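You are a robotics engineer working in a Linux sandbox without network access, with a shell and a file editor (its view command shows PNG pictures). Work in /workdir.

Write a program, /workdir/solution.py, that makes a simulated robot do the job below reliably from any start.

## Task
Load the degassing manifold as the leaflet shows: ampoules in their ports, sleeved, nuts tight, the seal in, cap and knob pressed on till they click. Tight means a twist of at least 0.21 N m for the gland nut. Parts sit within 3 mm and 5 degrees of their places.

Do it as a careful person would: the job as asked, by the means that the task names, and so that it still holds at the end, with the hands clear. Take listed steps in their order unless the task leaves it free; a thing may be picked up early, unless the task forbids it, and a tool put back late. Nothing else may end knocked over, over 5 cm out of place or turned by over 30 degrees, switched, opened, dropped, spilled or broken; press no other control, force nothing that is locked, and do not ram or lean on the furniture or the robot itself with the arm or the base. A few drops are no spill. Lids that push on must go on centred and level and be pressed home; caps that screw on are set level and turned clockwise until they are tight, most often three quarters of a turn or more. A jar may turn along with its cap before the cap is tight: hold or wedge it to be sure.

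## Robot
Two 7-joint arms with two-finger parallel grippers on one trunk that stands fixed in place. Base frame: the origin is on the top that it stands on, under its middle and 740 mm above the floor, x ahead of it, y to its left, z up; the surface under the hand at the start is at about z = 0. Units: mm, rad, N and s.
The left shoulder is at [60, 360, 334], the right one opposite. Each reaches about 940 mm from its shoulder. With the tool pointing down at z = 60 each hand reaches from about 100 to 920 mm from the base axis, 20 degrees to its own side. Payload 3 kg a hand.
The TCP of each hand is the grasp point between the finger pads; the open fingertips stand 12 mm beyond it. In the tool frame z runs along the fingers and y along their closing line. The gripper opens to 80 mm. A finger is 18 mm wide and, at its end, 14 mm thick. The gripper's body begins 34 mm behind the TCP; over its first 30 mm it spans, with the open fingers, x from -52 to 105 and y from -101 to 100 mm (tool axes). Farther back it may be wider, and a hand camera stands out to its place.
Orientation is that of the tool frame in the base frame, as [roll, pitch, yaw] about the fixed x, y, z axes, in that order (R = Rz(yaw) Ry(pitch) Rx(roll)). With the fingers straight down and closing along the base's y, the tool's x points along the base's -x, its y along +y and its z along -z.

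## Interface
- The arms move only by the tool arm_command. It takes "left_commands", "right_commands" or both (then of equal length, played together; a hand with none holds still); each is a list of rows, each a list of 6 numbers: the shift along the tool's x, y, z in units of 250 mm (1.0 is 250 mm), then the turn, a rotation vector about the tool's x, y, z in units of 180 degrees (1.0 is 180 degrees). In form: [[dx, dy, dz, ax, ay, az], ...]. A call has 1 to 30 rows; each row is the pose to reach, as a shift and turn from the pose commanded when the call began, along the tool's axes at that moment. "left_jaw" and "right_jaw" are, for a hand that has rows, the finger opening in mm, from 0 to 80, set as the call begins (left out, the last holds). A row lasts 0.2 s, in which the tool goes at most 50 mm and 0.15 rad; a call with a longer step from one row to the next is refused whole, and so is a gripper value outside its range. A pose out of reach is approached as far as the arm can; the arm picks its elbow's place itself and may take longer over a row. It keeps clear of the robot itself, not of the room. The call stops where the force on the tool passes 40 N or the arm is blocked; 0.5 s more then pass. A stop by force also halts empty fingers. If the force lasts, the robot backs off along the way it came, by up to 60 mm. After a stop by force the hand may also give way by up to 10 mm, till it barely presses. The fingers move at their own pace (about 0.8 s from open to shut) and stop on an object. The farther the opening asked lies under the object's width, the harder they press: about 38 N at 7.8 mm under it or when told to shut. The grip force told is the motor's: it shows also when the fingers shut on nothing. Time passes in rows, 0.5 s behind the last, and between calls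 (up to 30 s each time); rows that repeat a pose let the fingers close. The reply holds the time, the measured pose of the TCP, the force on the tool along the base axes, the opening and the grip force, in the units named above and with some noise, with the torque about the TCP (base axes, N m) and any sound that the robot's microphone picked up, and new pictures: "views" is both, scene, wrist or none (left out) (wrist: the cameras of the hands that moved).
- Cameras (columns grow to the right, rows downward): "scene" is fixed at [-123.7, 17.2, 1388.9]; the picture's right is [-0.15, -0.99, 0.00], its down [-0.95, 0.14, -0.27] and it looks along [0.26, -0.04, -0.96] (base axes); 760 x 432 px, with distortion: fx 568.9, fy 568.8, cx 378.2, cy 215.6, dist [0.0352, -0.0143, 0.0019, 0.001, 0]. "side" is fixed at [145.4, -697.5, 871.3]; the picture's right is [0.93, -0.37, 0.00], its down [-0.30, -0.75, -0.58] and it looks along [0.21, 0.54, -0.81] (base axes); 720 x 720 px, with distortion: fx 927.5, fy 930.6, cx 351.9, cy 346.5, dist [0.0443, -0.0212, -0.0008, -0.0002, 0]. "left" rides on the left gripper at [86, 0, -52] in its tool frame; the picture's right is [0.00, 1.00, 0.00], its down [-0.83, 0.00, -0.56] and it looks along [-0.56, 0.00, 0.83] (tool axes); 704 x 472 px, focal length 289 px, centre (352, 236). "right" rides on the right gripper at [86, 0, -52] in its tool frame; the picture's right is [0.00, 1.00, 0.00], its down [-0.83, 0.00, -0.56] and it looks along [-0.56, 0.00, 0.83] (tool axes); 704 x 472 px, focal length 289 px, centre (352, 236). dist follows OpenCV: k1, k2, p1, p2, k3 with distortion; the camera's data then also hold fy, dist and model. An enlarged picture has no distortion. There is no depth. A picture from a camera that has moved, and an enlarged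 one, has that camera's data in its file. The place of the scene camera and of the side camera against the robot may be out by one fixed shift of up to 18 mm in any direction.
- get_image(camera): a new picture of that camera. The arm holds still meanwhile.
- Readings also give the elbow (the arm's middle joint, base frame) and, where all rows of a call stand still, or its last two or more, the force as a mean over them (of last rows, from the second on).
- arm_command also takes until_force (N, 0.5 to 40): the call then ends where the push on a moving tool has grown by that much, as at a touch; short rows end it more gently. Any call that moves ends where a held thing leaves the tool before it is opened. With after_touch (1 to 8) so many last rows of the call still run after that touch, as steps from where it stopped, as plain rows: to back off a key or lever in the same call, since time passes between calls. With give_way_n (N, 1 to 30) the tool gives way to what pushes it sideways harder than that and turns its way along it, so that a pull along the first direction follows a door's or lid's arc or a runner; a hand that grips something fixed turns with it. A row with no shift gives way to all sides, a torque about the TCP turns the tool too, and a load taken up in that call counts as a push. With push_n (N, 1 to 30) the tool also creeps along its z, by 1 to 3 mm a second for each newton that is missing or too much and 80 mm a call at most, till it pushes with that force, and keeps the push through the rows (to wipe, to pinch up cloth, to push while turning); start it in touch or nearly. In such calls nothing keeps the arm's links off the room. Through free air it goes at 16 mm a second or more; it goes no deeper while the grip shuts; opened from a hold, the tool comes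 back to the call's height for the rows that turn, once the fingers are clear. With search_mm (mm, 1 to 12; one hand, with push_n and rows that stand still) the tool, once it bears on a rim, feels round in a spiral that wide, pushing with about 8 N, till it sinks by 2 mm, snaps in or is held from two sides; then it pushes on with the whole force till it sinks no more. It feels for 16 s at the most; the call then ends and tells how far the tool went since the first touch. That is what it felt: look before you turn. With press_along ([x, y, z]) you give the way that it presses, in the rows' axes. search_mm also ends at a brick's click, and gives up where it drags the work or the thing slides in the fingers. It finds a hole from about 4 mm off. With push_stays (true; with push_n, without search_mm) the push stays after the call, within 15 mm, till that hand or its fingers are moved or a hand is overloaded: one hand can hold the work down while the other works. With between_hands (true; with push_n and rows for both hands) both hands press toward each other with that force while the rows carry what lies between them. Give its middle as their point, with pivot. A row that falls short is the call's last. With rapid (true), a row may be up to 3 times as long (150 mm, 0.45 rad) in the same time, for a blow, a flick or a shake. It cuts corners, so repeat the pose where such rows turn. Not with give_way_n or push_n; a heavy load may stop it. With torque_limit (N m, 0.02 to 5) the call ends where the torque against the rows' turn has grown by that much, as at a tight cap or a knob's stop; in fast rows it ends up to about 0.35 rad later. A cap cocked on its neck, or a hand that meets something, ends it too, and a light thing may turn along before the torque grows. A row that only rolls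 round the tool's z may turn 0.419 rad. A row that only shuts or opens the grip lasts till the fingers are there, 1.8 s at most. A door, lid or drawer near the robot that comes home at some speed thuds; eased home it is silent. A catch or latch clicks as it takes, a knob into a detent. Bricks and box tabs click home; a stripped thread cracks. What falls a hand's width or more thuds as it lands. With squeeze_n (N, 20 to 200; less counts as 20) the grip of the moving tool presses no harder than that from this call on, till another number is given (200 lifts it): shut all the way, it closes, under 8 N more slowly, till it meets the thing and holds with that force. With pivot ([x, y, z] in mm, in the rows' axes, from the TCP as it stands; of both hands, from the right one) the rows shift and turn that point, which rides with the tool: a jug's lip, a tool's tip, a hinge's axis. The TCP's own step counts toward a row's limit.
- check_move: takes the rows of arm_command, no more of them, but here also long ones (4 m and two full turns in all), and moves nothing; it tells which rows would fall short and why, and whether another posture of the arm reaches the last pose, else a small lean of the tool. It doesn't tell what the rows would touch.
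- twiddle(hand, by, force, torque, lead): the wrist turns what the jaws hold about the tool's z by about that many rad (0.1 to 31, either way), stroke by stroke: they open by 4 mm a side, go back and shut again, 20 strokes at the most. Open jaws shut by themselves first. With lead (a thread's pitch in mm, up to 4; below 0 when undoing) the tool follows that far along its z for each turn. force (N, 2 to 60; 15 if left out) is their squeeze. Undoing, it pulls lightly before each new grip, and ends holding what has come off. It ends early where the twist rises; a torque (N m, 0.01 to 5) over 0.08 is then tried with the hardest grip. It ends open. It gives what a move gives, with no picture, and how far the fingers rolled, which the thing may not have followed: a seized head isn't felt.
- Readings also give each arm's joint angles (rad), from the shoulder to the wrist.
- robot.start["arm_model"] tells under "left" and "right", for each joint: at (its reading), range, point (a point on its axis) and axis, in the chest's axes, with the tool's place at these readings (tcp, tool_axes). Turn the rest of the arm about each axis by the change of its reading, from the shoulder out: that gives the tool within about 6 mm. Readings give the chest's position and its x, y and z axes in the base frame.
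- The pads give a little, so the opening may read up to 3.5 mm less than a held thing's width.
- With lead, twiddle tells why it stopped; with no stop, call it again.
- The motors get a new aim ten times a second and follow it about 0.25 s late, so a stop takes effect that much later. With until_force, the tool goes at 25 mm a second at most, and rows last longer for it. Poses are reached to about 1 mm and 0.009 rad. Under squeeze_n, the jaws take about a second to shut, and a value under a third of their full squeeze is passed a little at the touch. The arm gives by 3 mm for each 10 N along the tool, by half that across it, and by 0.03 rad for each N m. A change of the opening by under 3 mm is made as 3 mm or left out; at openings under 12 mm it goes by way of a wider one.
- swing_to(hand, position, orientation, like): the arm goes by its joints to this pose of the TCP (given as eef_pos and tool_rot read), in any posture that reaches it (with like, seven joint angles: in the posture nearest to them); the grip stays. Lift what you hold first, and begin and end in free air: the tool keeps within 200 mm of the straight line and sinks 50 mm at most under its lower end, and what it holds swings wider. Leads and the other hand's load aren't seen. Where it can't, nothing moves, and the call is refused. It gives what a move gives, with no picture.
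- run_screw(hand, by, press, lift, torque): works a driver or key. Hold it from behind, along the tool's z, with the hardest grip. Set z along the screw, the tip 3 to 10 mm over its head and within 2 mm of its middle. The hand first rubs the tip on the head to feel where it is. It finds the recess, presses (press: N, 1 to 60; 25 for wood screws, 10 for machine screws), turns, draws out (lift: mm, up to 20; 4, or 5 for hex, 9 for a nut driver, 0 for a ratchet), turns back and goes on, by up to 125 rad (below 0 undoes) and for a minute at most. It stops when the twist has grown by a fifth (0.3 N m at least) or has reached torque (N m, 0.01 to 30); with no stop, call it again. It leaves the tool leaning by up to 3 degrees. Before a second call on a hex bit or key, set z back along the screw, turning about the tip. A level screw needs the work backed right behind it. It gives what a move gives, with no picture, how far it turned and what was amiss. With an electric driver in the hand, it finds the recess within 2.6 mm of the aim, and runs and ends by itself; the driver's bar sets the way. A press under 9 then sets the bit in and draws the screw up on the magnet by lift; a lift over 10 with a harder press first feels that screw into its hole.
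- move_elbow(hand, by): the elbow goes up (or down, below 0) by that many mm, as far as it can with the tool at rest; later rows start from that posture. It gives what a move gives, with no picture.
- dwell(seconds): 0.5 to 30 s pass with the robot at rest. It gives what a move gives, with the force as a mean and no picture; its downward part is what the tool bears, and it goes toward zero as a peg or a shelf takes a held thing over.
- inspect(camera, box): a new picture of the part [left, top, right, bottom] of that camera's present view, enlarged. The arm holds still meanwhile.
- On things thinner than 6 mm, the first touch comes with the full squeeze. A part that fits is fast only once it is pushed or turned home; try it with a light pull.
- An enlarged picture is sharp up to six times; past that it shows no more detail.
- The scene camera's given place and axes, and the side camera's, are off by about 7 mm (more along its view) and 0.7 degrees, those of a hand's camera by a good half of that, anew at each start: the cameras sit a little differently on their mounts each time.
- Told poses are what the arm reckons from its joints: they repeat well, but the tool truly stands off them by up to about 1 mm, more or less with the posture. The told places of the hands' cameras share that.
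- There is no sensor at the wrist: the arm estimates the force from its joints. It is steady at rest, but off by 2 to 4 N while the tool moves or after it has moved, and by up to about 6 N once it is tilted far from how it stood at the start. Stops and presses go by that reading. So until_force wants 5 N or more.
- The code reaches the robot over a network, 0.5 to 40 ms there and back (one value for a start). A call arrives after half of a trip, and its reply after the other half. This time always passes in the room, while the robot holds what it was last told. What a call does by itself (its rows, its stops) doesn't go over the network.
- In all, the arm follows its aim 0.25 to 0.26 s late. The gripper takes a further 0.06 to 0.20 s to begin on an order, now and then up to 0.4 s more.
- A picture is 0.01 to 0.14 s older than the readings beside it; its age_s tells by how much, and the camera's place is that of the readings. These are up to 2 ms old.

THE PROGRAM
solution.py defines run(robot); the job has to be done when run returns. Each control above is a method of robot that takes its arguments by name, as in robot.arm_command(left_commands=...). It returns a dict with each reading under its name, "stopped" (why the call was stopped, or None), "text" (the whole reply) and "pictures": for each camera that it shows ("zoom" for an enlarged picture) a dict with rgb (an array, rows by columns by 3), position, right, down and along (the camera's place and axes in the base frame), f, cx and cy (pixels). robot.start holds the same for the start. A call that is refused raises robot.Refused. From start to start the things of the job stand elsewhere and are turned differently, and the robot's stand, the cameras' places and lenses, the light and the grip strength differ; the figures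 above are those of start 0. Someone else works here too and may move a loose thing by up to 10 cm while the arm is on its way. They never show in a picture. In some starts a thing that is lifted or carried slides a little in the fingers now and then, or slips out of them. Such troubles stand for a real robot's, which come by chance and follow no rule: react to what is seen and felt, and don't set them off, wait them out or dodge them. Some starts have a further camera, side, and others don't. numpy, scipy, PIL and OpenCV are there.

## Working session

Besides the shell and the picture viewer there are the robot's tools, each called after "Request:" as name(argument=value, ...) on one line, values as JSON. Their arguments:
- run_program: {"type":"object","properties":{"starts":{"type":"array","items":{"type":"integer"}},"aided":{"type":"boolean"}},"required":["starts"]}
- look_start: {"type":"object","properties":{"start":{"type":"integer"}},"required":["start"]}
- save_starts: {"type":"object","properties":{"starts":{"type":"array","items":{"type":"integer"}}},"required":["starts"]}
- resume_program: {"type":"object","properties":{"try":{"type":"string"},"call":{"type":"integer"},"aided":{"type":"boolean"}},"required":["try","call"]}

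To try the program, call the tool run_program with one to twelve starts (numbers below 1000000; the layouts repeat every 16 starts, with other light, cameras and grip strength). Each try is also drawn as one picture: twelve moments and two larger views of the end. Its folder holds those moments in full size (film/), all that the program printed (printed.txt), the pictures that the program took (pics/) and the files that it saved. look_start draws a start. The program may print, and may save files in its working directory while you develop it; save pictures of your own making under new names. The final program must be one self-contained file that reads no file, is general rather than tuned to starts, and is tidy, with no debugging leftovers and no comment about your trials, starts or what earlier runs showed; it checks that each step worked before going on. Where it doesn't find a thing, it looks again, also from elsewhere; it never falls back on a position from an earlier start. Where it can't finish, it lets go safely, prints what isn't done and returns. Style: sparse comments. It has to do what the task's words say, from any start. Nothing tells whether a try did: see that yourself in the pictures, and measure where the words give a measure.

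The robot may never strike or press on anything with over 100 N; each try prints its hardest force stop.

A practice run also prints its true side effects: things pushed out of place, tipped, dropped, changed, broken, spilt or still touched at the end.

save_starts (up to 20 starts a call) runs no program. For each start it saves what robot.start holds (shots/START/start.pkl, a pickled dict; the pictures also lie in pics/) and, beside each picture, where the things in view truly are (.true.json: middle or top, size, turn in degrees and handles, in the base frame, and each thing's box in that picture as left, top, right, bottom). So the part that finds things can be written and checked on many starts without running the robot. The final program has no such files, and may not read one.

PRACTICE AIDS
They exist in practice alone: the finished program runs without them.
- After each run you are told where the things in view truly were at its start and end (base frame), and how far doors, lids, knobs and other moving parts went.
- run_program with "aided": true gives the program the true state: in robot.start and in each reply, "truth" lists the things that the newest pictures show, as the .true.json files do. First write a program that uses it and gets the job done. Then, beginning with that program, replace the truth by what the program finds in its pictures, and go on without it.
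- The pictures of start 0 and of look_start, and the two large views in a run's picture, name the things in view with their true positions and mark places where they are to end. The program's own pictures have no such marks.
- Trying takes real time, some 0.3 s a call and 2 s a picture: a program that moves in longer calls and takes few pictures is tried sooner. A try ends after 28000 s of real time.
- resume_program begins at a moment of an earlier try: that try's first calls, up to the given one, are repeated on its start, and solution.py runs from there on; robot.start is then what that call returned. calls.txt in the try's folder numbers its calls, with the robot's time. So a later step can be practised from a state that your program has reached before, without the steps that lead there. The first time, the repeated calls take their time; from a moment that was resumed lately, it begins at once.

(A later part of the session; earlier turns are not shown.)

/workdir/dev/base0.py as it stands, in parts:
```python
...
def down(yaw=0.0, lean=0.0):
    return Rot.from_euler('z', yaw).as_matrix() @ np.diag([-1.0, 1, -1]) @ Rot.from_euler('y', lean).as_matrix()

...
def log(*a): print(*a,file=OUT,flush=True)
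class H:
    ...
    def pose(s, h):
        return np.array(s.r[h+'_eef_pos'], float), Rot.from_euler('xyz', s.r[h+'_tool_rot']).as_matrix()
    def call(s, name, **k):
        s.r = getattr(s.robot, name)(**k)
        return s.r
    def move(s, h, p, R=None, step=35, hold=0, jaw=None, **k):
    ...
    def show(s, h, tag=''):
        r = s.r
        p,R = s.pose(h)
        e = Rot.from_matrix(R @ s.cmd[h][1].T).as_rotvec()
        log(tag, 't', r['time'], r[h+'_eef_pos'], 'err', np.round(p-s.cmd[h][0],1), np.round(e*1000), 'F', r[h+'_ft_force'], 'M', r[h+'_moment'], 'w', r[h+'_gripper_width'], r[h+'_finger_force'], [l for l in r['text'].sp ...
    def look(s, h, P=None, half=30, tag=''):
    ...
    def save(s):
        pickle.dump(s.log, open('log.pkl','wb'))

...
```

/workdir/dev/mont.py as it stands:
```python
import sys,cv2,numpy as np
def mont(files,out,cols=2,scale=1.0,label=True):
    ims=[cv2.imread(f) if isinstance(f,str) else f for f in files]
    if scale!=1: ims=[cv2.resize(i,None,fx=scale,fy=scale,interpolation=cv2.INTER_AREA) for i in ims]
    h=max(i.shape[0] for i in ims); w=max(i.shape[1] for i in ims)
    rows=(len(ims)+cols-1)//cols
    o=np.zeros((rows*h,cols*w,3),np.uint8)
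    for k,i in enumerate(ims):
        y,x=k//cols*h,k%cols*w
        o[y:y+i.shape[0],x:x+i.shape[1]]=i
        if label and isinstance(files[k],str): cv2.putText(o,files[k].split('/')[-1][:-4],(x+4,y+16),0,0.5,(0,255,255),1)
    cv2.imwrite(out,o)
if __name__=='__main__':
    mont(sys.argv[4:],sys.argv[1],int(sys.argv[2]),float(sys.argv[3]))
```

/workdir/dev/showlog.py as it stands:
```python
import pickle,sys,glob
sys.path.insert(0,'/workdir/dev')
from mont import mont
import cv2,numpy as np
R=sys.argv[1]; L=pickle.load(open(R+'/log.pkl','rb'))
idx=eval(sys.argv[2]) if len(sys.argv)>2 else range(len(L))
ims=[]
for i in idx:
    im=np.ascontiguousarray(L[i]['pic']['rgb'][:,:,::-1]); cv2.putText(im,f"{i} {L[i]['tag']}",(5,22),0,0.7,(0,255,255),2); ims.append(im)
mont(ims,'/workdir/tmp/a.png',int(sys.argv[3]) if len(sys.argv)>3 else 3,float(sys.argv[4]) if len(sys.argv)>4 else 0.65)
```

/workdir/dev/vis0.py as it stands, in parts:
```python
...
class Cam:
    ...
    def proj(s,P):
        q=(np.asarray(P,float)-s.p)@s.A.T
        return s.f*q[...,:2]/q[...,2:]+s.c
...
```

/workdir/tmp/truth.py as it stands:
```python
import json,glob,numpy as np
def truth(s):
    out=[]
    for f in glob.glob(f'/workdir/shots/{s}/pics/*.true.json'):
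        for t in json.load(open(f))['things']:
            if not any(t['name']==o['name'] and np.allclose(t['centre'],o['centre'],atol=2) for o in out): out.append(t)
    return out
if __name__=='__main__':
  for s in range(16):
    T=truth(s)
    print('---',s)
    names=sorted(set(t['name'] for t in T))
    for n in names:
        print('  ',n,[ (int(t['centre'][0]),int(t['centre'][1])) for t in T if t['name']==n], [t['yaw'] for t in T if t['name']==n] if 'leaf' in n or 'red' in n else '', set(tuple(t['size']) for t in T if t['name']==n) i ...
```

```bash
cd /workdir; for R in $(ls -d runs/* | tail -2); do echo $R; grep -E "^(start|end)" $R/out.txt; done; grep -E "^(grip|ins|open|TRUTH|twid)" $R/out.txt | sed -e 's/err.*F \[/F [/' -e 's/M \[[^]]*\]//' | cut -c1-320; python3 dev/showlog.py $R "range(12)" 4 0.5
```

```text
runs/010_start11
start 1798304766.9191432
end 1798304886.7473516 119.82820916175842 61.9
runs/010_start27
start 1798304771.0893817
end 1798304899.9666483 128.87726736068726 63.6
grip[228, 68, 16.5] t 11.0 [228.0, 68.2, 16.7] F [0.1, -0.7, 0.6]  w 27.4 18.8 
ins[336, 155, 76] t 15.1 [335.7, 155.0, 76.2] F [0.5, -0.2, 1.1]  w 27.4 18.6 
ins[336, 155, 74] t 15.8 [335.7, 155.2, 74.2] F [1.0, -0.7, 1.3]  w 27.4 18.9 
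ins[336, 155, 72] t 16.5 [335.6, 155.1, 72.6] F [0.1, -0.4, 1.7]  w 27.4 18.3 
ins[336, 155, 70] t 17.2 [335.6, 155.1, 70.6] F [-1.5, -1.3, 4.4]  w 27.4 18.7 
ins[336, 155, 68] t 17.9 [335.7, 155.1, 70.5] F [-2.1, 0.2, 9.5]  w 27.4 18.8 
ins[336, 155, 66] t 18.9 [335.8, 154.7, 70.8] F [-1.0, -2.5, 0.9]  w 27.4 18.2 ['stops so far: 1, the hardest at 40 N', 'stopped in row 1 (left hand): the force on the tool passed its limit at 40 N (the readings are from after the stop); the commanded pose is now the measured one']
ins[336, 155, 64] t 19.8 [336.4, 154.3, 70.6] F [-7.4, 2.4, 29.8]  w 27.4 18.5 ['stops so far: 1, the hardest at 40 N']
TRUTH seal [('seal', [337.0, 155.0, 60.0], 94.0, 0, [54.0, 66.0])]
open[336, 155, np.float64(70.6)] t 20.9 [336.3, 155.6, 70.1] F [-0.2, -1.5, -0.9]  w 44.4 0.0 ['stops so far: 1, the hardest at 40 N']
TRUTH seal [('seal', [337.0, 155.0, 60.0], 94.0, 0, [54.0, 66.0])]
grip[426, 370, 19] t 26.7 [426.6, 370.2, 18.7] F [0.4, -0.5, 1.2]  w 35.4 37.8 ['stops so far: 1, the hardest at 40 N']
ins[336, 155, 84] t 31.2 [336.3, 154.7, 83.6] F [-0.1, 0.8, 1.0]  w 35.4 38.2 ['stops so far: 1, the hardest at 40 N']
ins[336, 155, 81] t 31.9 [336.7, 154.8, 80.3] F [0.0, -0.3, 0.5]  w 35.4 38.3 ['stops so far: 1, the hardest at 40 N']
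ins[336, 155, 78] t 32.6 [336.4, 154.8, 77.3] F [-0.5, 0.6, -0.7]  w 35.4 38.1 ['stops so far: 1, the hardest at 40 N']
ins[336, 155, 76] t 33.4 [336.4, 154.7, 75.7] F [-1.1, 0.3, 0.4]  w 35.4 38.0 ['stops so far: 1, the hardest at 40 N']
ins[336, 155, 74] t 34.1 [336.4, 154.6, 73.5] F [-0.7, 0.2, 0.9]  w 35.4 36.8 ['stops so far: 1, the hardest at 40 N']
ins[336, 155, 72] t 34.8 [336.1, 154.7, 71.4] F [-0.3, 0.3, 1.0]  w 35.4 38.0 ['stops so far: 1, the hardest at 40 N']
ins[336, 155, 70] t 35.5 [336.4, 155.1, 69.8] F [-1.3, -0.7, 1.2]  w 35.4 38.2 ['stops so far: 1, the hardest at 40 N']
ins[336, 155, 68] t 36.2 [336.6, 154.8, 69.1] F [-1.9, -0.2, 5.3]  w 35.4 37.6 ['stops so far: 1, the hardest at 40 N']
ins[336, 155, 66] t 36.9 [336.5, 154.9, 68.0] F [-3.3, 2.1, 9.9]  w 35.4 37.8 ['heard: snap', 'stops so far: 1, the hardest at 40 N']
ins[336, 155, 64] t 37.6 [336.5, 154.9, 68.0] F [-3.7, 2.8, 15.9]  w 35.4 38.5 ['stops so far: 1, the hardest at 40 N']
ins[336, 155, 62] t 38.3 [336.5, 154.9, 67.9] F [-6.7, 5.1, 25.5]  w 35.4 37.7 ['stops so far: 1, the hardest at 40 N']
ins[336, 155, 60] t 39.0 [337.0, 154.7, 66.7] F [-5.8, 5.0, 28.0]  w 35.6 37.8 ['stops so far: 1, the hardest at 40 N']
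TRUTH cap [('cap', [336.0, 155.0, 59.0], -168.0, 0, [49.0, 69.0])]
open[336, 155, np.float64(66.7)] t 40.2 [336.4, 155.5, 66.5] F [-1.4, -1.5, 1.1]  w 51.5 0.0 ['stops so far: 1, the hardest at 40 N']
TRUTH cap [('cap', [336.0, 155.0, 59.0], -168.0, 0, [49.0, 69.0])]
grip[397, -420, 18] t 48.2 [396.2, -419.6, 17.5] F [-0.4, -0.7, 0.9]  w 29.0 37.5 ['stops so far: 1, the hardest at 40 N']
ins[336, -155, 86] t 52.8 [335.3, -154.2, 86.2] F [-0.7, -1.2, 0.8]  w 28.8 38.3 ['stops so far: 1, the hardest at 40 N']
ins[336, -155, 83] t 53.5 [335.6, -154.3, 82.7] F [-0.9, -0.9, 0.4]  w 28.8 38.1 ['stops so far: 1, the hardest at 40 N']
ins[336, -155, 80] t 54.3 [335.3, -154.3, 81.5] F [-2.6, -3.0, 5.9]  w 28.8 38.2 ['stops so far: 1, the hardest at 40 N']
ins[336, -155, 78] t 55.0 [335.3, -154.6, 78.0] F [-1.0, -1.7, -0.2]  w 28.8 38.4 ['stops so far: 1, the hardest at 40 N']
ins[336, -155, 76] t 55.7 [335.3, -154.7, 75.9] F [-1.7, -1.0, -0.3]  w 28.8 37.7 ['stops so far: 1, the hardest at 40 N']
ins[336, -155, 74] t 56.4 [335.1, -154.6, 74.0] F [-1.1, -2.3, -0.5]  w 28.8 37.8 ['stops so far: 1, the hardest at 40 N']
ins[336, -155, 72] t 57.1 [335.4, -154.7, 72.5] F [-1.6, -1.0, 1.0]  w 28.8 37.9 ['stops so far: 1, the hardest at 40 N']
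ins[336, -155, 70] t 57.8 [335.5, -154.7, 72.3] F [-3.1, -1.7, 6.8]  w 28.8 37.7 ['stops so far: 1, the hardest at 40 N']
ins[336, -155, 68] t 58.5 [335.5, -154.7, 72.1] F [-4.9, -2.9, 12.9]  w 28.8 38.2 ['stops so far: 1, the hardest at 40 N']
ins[336, -155, 66] t 59.2 [335.1, -155.1, 71.0] F [-6.2, -5.5, 17.7]  w 28.8 37.9 ['heard: snap', 'stops so far: 1, the hardest at 40 N']
ins[336, -155, 64] t 59.9 [335.1, -155.1, 71.0] F [-7.0, -5.1, 23.9]  w 28.8 37.7 ['stops so far: 1, the hardest at 40 N']
ins[336, -155, 62] t 60.6 [335.4, -155.1, 70.0] F [-6.4, -5.9, 27.3]  w 28.8 38.0 ['stops so far: 1, the hardest at 40 N']
ins[336, -155, 60] t 61.4 [335.5, -155.1, 69.8] F [-7.8, -6.6, 32.4]  w 28.8 38.1 ['stops so far: 1, the hardest at 40 N']
TRUTH knob [('knob', [336.0, -155.0, 63.0], 139.0, 0, [54.0, 72.0])]
open[336, -155, np.float64(69.8)] t 62.5 [335.3, -155.1, 69.2] F [0.0, 0.0, 0.2]  w 45.8 0.1 ['stops so far: 1, the hardest at 40 N']
TRUTH knob [('knob', [336.0, -155.0, 63.0], 139.0, 0, [54.0, 72.0])]
```

View /workdir/tmp/a.png

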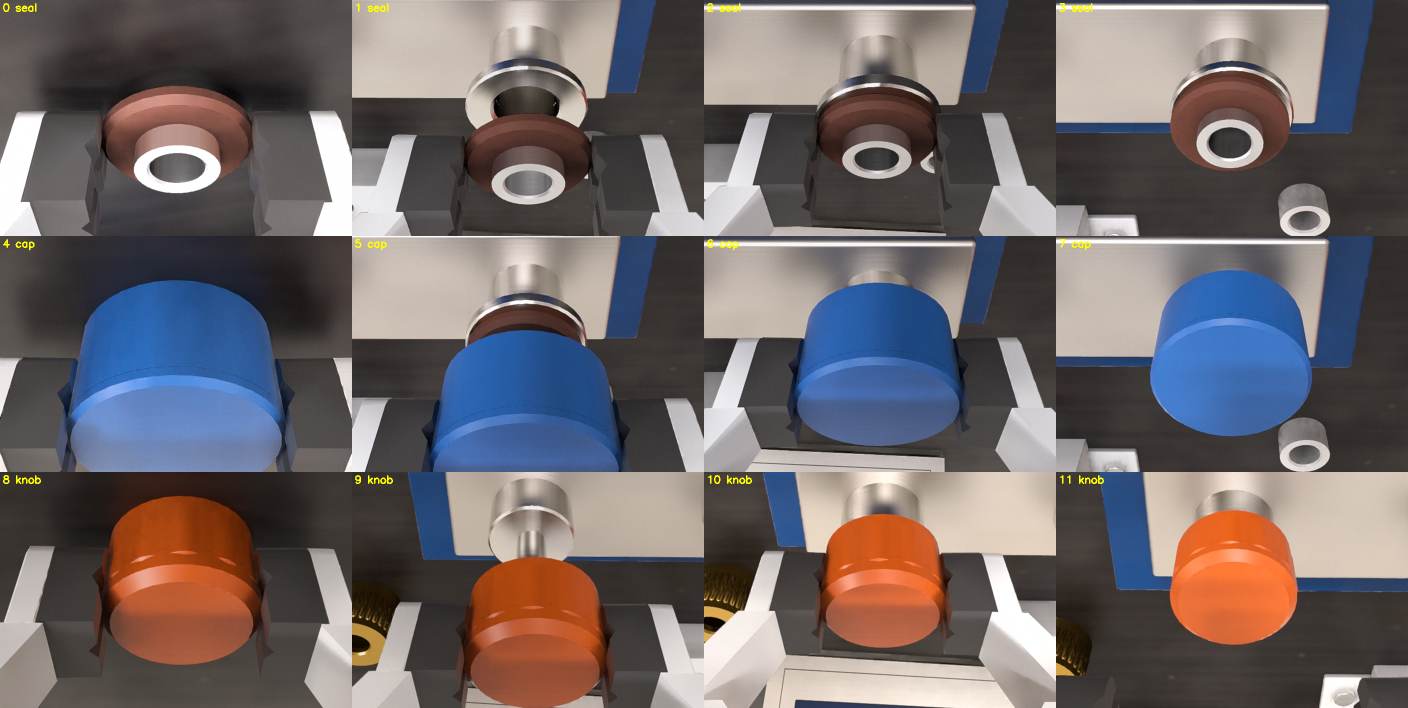

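```bash
cd /workdir
cat > dev/kin0.py <<'E'
import numpy as np
from scipy.spatial.transform import Rotation as Rot
def unit(v):
    v=np.asarray(v,float); return v/np.linalg.norm(v,axis=-1,keepdims=True)
def chain(a,b,r,n):
    return [np.r_[a+(b-a)*t,r] for t in np.linspace(0,1,n)]
class Kin:
    def __init__(s,start,side):
        m=start['arm_model'][side]; chest=np.array(start['chest position'])
        s.q0=np.array(m['at']); s.lo,s.hi=np.array(m['range']).T
        s.pt=np.array(m['point'])+chest; s.ax=unit(m['axis'])
        s.tcp=np.array(m['tcp'])+chest; s.R=Rot.from_matrix(np.array(m['tool_axes']).T).as_matrix()
        S,_,U,E,W,_,J=s.pt; a=s.ax; z=s.R[:,2]; fore=a[4]*np.sign(a[4]@(W-E))
        links=[(0,chain(S-[0,0,190],S,60,5)+chain(S-72*a[1],S+72*a[1],60,5)),
               (2,chain(S,U-60*unit(U-S),60,6)),
               (3,chain(E-56*a[3],E+56*a[3],58,3)),
               (4,chain(W-310*fore,W-170*fore,58,4)+chain(W-150*fore+45*a[5],W+78*a[5],52,4)),
               (5,chain(W,J,50,3)+chain(J-38*z,J+62*z,46,4))]
        s.link=np.concatenate([[k]*len(b) for k,b in links]); b=np.vstack([b for k,b in links]); s.ball=b[:,:3]; s.rad=b[:,3]
    def frames(s,q):
        q=np.atleast_2d(q); R=np.tile(np.eye(3),(len(q),1,1)); t=np.zeros((len(q),3)); Rs=[];ts=[]
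        for i in range(7):
            K=np.cross(np.eye(3),s.ax[i]); d=(q[:,i]-s.q0[i])[:,None,None]
            Ri=np.eye(3)+np.sin(d)*K+(1-np.cos(d))*(K@K)
            t=t+(R@(s.pt[i]-Ri@s.pt[i])[...,None])[...,0]; R=R@Ri; Rs.append(R); ts.append(t)
        return np.stack(Rs,1),np.stack(ts,1)
    def fk(s,q):
        R,t=s.frames(q); return R[:,6]@s.tcp+t[:,6],R[:,6]@s.R
    def balls(s,q):
        R,t=s.frames(q); return (R[:,s.link]@s.ball[...,None])[...,0]+t[:,s.link]
    def ik(s,p,Rt,q,free=None,n=25):
        q=np.array(np.atleast_2d(q),float)
        for it in range(n):
            R,t=s.frames(q); pos=R[:,6]@s.tcp+t[:,6]
            e=np.c_[(p-pos)/300,Rot.from_matrix(Rt@(R[:,6]@s.R).transpose(0,2,1)).as_rotvec()]
            ax=(R@s.ax[...,None])[...,0]; pt=(R@s.pt[...,None])[...,0]+t
            J=np.concatenate([np.cross(ax,pos[:,None]-pt)/300,ax],2)
            if free is not None: J=J*np.array(free)[:,None]
            dq=(J@np.linalg.solve(J.transpose(0,2,1)@J+1e-3*np.eye(6),e[...,None]))[...,0]
            q=np.clip(q+dq/np.maximum(1,np.abs(dq).max(1,keepdims=True)/0.4),s.lo,s.hi)
        return q,np.abs(e).max(1)<2e-3
E
cat > tmp/k1.py <<'E'
import sys; sys.path.insert(0,'/workdir/dev')
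from kin0 import *; from vis0 import *; from mont import mont
np.set_printoptions(precision=2,suppress=True,linewidth=200)
st=pickle.load(open('/workdir/shots/4/start.pkl','rb'))
K={h:Kin(st,h) for h in('left','right')}
L=pickle.load(open('/workdir/runs/005_start4/log.pkl','rb'))
print(max(np.abs(K[l['h']].fk(l['q'])[0][0]-l['pose'][0]).max() for l in L))
ims=[]
for s,c in((0,'scene'),(7,'scene'),(10,'scene'),(14,'scene')):
    st=pickle.load(open(f'/workdir/shots/{s}/start.pkl','rb')); cam=Cam(st['pictures'][c]); img=np.ascontiguousarray(cam.rgb[:,:,::-1])
    for h in('left','right'):
        k=Kin(st,h); B=k.balls(st[h+'_joint angles'])[0]
        for b,r in zip(B,k.rad):
            u=cam.proj(b); d=(b-cam.p)@cam.A[2]; cv2.circle(img,(int(u[0]),int(u[1])),int(r*cam.f/d),(255,0,255),1)
    ims.append(img)
mont(ims,'/workdir/tmp/a.png',2,1)
E
python3 tmp/k1.py
```

```text
0.7972085763590542
```

View /workdir/tmp/a.png

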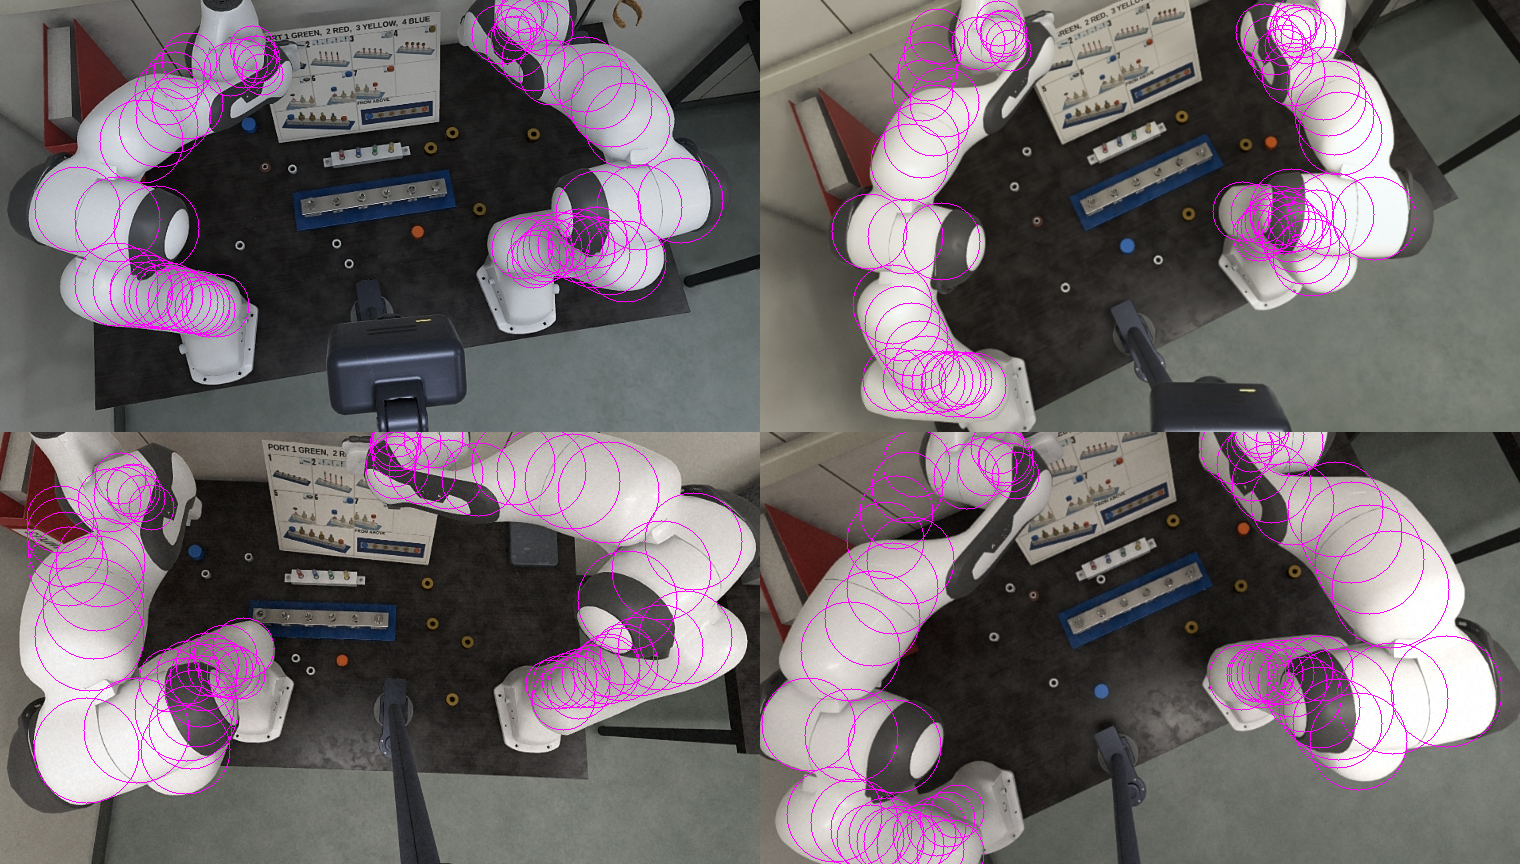

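```bash
cd /workdir; sed -i 's/chain(W-150\*fore+45\*a\[5\],W+78\*a\[5\],52,4)/chain(W-150*fore+45*m6,W+78*m6,52,4)/; s/        links=\[(0/        m6=a[5]*(1 if side=="right" else -1)\n        links=[(0/' dev/kin0.py; cat dev/base0.py dev/kin0.py > solution.py; cat >> solution.py <<'E'
import time
def run(robot):
    b = H(robot); K={h:Kin(robot.start,h) for h in('left','right')}
    def sw(h,p,R,q3=0,tag=''):
        S=K[h].pt[0]; az=np.arctan2(p[1]-S[1],p[0]-S[0])*(1 if h=='right' else -1)
        seeds=np.array([[az-q3*0.7,0.3,q3,2.0,0,0.8,x] for x in (-3,-1.5,0,1.5)])
        q,ok=K[h].ik(np.array(p,float),R,seeds,[1,1,0,1,1,1,1],40)
        q=q[ok]; q=q[np.argmin(np.abs(q[:,6]+0.785))]
        t=time.time(); t0=b.r['time']; q0=np.array(b.r[h+'_joint angles'])
        try:
            b.call('swing_to',hand=h,position=[float(x) for x in p],orientation=Rot.from_matrix(R).as_euler('xyz').tolist(),like=q.tolist())
        except robot.Refused as e:
            log('REFUSED',h,p,q.round(2),e); return False
        b.cmd[h]=(np.array(p,float),R); b.show(h,'swing'+str(p)); log('   dt',round(b.r['time']-t0,1),'real',round(time.time()-t,1),'maxdq',np.abs(q-q0).max().round(2),q.round(2),b.r[h+'_joint angles']); return True
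    def probe(h,p,tag):
        p0,R0=b.cmd[h]; d=R0.T@(np.array(p)-p0); n=int(min(30,np.ceil(np.linalg.norm(d)/8)))
        b.call('arm_command',**{h+'_commands':[list(np.r_[d/250*(i+1)/n,0,0,0]) for i in range(n)]})
        b.cmd[h]=b.pose(h); b.show(h,'probe '+tag); b.log.append(dict(tag='probe '+tag,q={x:b.r[x+'_joint angles'] for x in K},h=h))
    for h in ('left','right'):
        p,R = b.pose(h)
        b.move(h, [p[0],p[1],380], down())
    sw('left',[400,200,330],down())
    sw('right',[400,-130,400],down(1.57,-0.9))
    b.look('right',tag='hand'); b.look('right',[380,200,420],150,tag='hand')
    sw('left',[400,200,330],down(-1.57)); b.look('right',[380,200,420],150,tag='hand')
    sw('left',[380,400,550],down())
    b.look('right',tag='wall')
    sw('right',[300,-50,250],down(-3.0,-0.3)); b.look('right',tag='mast')
    sw('right',[250,100,200],down(-2.4,-0.5)); b.look('right',tag='mast')
    for yaw,lean,tag in ((0,0,'cam in'),(3.14,0,'cam out'),(3.14,-0.3,'cam out lean'),(0,0.45,'cam in lean')):
        if sw('right',[330,377,130],down(yaw,lean)):
            b.move('right',[330,377,45]); probe('right',[100,377,45],tag)
            b.move('right',[330,377,130],step=45)
    if sw('right',[250,150,130],down(1.57)):
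        b.move('right',[250,150,50]); probe('right',[50,230,50],'inner'); b.move('right',[250,150,130],step=45)
    if sw('right',[250,0,130],down(3.14)):
        b.move('right',[250,0,50]); probe('right',[20,0,50],'mast'); b.move('right',[250,0,130],step=45)
    pickle.dump(robot.start,open('start.pkl','wb'))
    b.save()
E
```

```text
(no output)
```

Request:
run_program(starts=[8])

```text
start 8: the program crashed; ended at 40 s after 22 calls; force stops 0; side effects: none; picture: runs/011_start8/film.png
truly, at the start (base frame, mm): green banded ampoule middle [456.0, -21.0, 32.0], turned -90.0 degrees; seal sleeve middle [421.0, 93.0, 6.0], turned -155.0 degrees; red banded ampoule middle [456.0, 63.0, 32.0], turned -90.0 degrees; seal sleeve middle [154.0, 239.0, 6.0], turned 47.0 degrees; yellow banded ampoule middle [456.0, -63.0, 32.0], turned -90.0 degrees; seal sleeve middle [330.0, 325.0, 6.0], turned 149.0 degrees; blue banded ampoule middle [456.0, 21.0, 32.0], turned -90.0 degrees; seal sleeve middle [286.0, 387.0, 6.0], turned -23.0 degrees; port seal middle [170.0, 377.0, 6.0], turned -176.0 degrees; gland nut middle [492.0, -219.0, 12.0], turned -156.0 degrees; gland nut middle [181.0, -134.0, 12.0], turned -88.0 degrees; gland nut middle [168.0, -38.0, 12.0], turned -65.0 degrees; gland nut middle [307.0, -343.0, 12.0], turned 178.0 degrees; port cap middle [210.0, 93.0, 10.0], turned -147.0 degrees; vent knob middle [459.0, -300.0, 9.0], turned 172.0 degrees; manifold leaflet middle [613.0, 84.0, 133.0], turned -94.0 degrees
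truly, at the end (base frame, mm): green banded ampoule middle [456.0, -21.0, 32.0], turned -90.0 degrees; seal sleeve middle [421.0, 93.0, 6.0], turned -155.0 degrees; red banded ampoule middle [456.0, 63.0, 32.0], turned -90.0 degrees; seal sleeve middle [154.0, 239.0, 6.0], turned 47.0 degrees; yellow banded ampoule middle [456.0, -63.0, 32.0], turned -90.0 degrees; seal sleeve middle [330.0, 325.0, 6.0], turned 149.0 degrees; blue banded ampoule middle [456.0, 21.0, 32.0], turned -90.0 degrees; seal sleeve middle [286.0, 387.0, 6.0], turned -23.0 degrees; port seal middle [170.0, 377.0, 6.0], turned -176.0 degrees; gland nut middle [492.0, -219.0, 12.0], turned -156.0 degrees; gland nut middle [181.0, -134.0, 12.0], turned -88.0 degrees; gland nut middle [168.0, -38.0, 12.0], turned -65.0 degrees; gland nut middle [307.0, -343.0, 12.0], turned 178.0 degrees; port cap middle [210.0, 93.0, 10.0], turned -147.0 degrees; vent knob middle [459.0, -300.0, 9.0], turned 172.0 degrees; ring binder middle [591.0, 600.0, 159.0], turned -90.0 degrees
Traceback (most recent call last):
  File "solution.py", line 132, in run
    if sw('right',[330,377,130],down(yaw,lean)):
       ~~^^^^^^^^^^^^^^^^^^^^^^^^^^^^^^^^^^^^^^
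  File "solution.py", line 109, in sw
    q=q[ok]; q=q[np.argmin(np.abs(q[:,6]+0.785))]
                 ~~~~~~~~~^^^^^^^^^^^^^^^^^^^^^^
ValueError: attempt to get argmin of an empty sequence
```

```bash
cd /workdir; R=$(ls -d runs/* | tail -1); echo $R; cat $R/out.txt | sed -e 's/F \[.*w 80.0//' | cut -c1-360; python3 dev/showlog.py $R "range(6)" 3 0.7
```

```text
runs/011_start8
swing[400, 200, 330] t 4.8 [399.6, 199.9, 329.9] err [-0.4 -0.1 -0.1] [-2. -2.  2.]  0.0 
   dt 2.1 real 1.3 maxdq 0.82 [ 0.44 -0.53  0.    2.6  -0.    1.07  0.44] [0.426, -0.532, 0.012, 2.602, 0.01, 1.07, 0.435]
swing[400, -130, 400] t 8.2 [400.5, -129.7, 400.4] err [0.5 0.3 0.4] [ 1.  1. -2.]  0.1 
   dt 3.4 real 2.0 maxdq 2.0 [ 0.3  -0.61  0.    2.65  1.03  1.06 -1.78] [0.323, -0.614, -0.017, 2.646, 1.018, 1.054, -1.773]
swing[400, 200, 330] t 11.2 [399.5, 199.8, 329.6] err [-0.5 -0.2 -0.4] [ 0. -4. -1.]  0.1 
   dt 3.0 real 1.7 maxdq 1.56 [ 0.44 -0.53  0.    2.6  -0.    1.07 -1.13] [0.45, -0.534, -0.007, 2.604, -0.007, 1.066, -1.124]
swing[380, 400, 550] t 13.3 [380.2, 399.9, 549.7] err [ 0.2 -0.1 -0.3] [ 2. -0. -4.]  0.0 
   dt 2.1 real 1.3 maxdq 1.0 [-0.12 -0.69  0.    2.14 -0.    1.69 -0.12] [-0.115, -0.689, -0.005, 2.145, -0.005, 1.686, -0.122]
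swing[300, -50, 250] t 15.2 [299.8, -50.2, 250.4] err [-0.2 -0.2  0.4] [ 1. -2.  6.]  0.1 
   dt 1.9 real 1.2 maxdq 0.8 [ 0.83 -0.22  0.    2.51  0.21  1.09 -2.57] [0.827, -0.227, 0.007, 2.515, 0.213, 1.096, -2.576]
swing[250, 100, 200] t 16.9 [249.6, 100.7, 199.3] err [-0.4  0.7 -0.7] [ 0. -5. -2.]  0.1 
   dt 1.7 real 1.0 maxdq 0.51 [ 1.11  0.29  0.    2.01  0.18  1.32 -2.86] [1.096, 0.286, 0.021, 2.009, 0.175, 1.318, -2.848]
swing[330, 377, 130] t 23.2 [329.6, 376.8, 129.7] err [-0.4 -0.2 -0.3] [-4.  0. -2.]  0.1 
   dt 6.3 real 3.5 maxdq 4.07 [ 1.22  1.04  0.    0.97 -0.    1.14  1.22] [1.236, 1.038, -0.028, 0.967, 0.024, 1.14, 1.213]
probe cam in t 26.5 [270.7, 377.4, 45.4] err [0. 0. 0.] [0. 0. 0.]  0.0 ["right hand out of reach, approached as far as the arm can: row 8 (row 8: the arm would meet the robot's body; short by 4.0 mm and 0.0 rad)"]
swing[330, 377, 130] t 32.6 [330.1, 376.8, 130.2] err [ 0.1 -0.2  0.2] [-2. -3.  4.]  0.1 
   dt 5.0 real 2.8 maxdq 3.13 [ 1.22  1.04  0.    0.97 -0.    1.14 -1.92] [1.196, 1.037, 0.047, 0.97, -0.047, 1.136, -1.904]
probe cam out t 38.2 [217.3, 377.0, 45.1] err [0. 0. 0.] [0. 0. 0.]  0.2 ["right hand out of reach, approached as far as the arm can: row 15 (row 15: the arm would meet the robot's body; short by 7.0 mm and 0.0 rad)"]Traceback (most recent call last):
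  File "/workdir/dev/showlog.py", line 5, in <module>
    R=sys.argv[1]; L=pickle.load(open(R+'/log.pkl','rb'))
                                 ~~~~^^^^^^^^^^^^^^^^^^^
FileNotFoundError: [Errno 2] No such file or directory: 'runs/011_start8/log.pkl'
```

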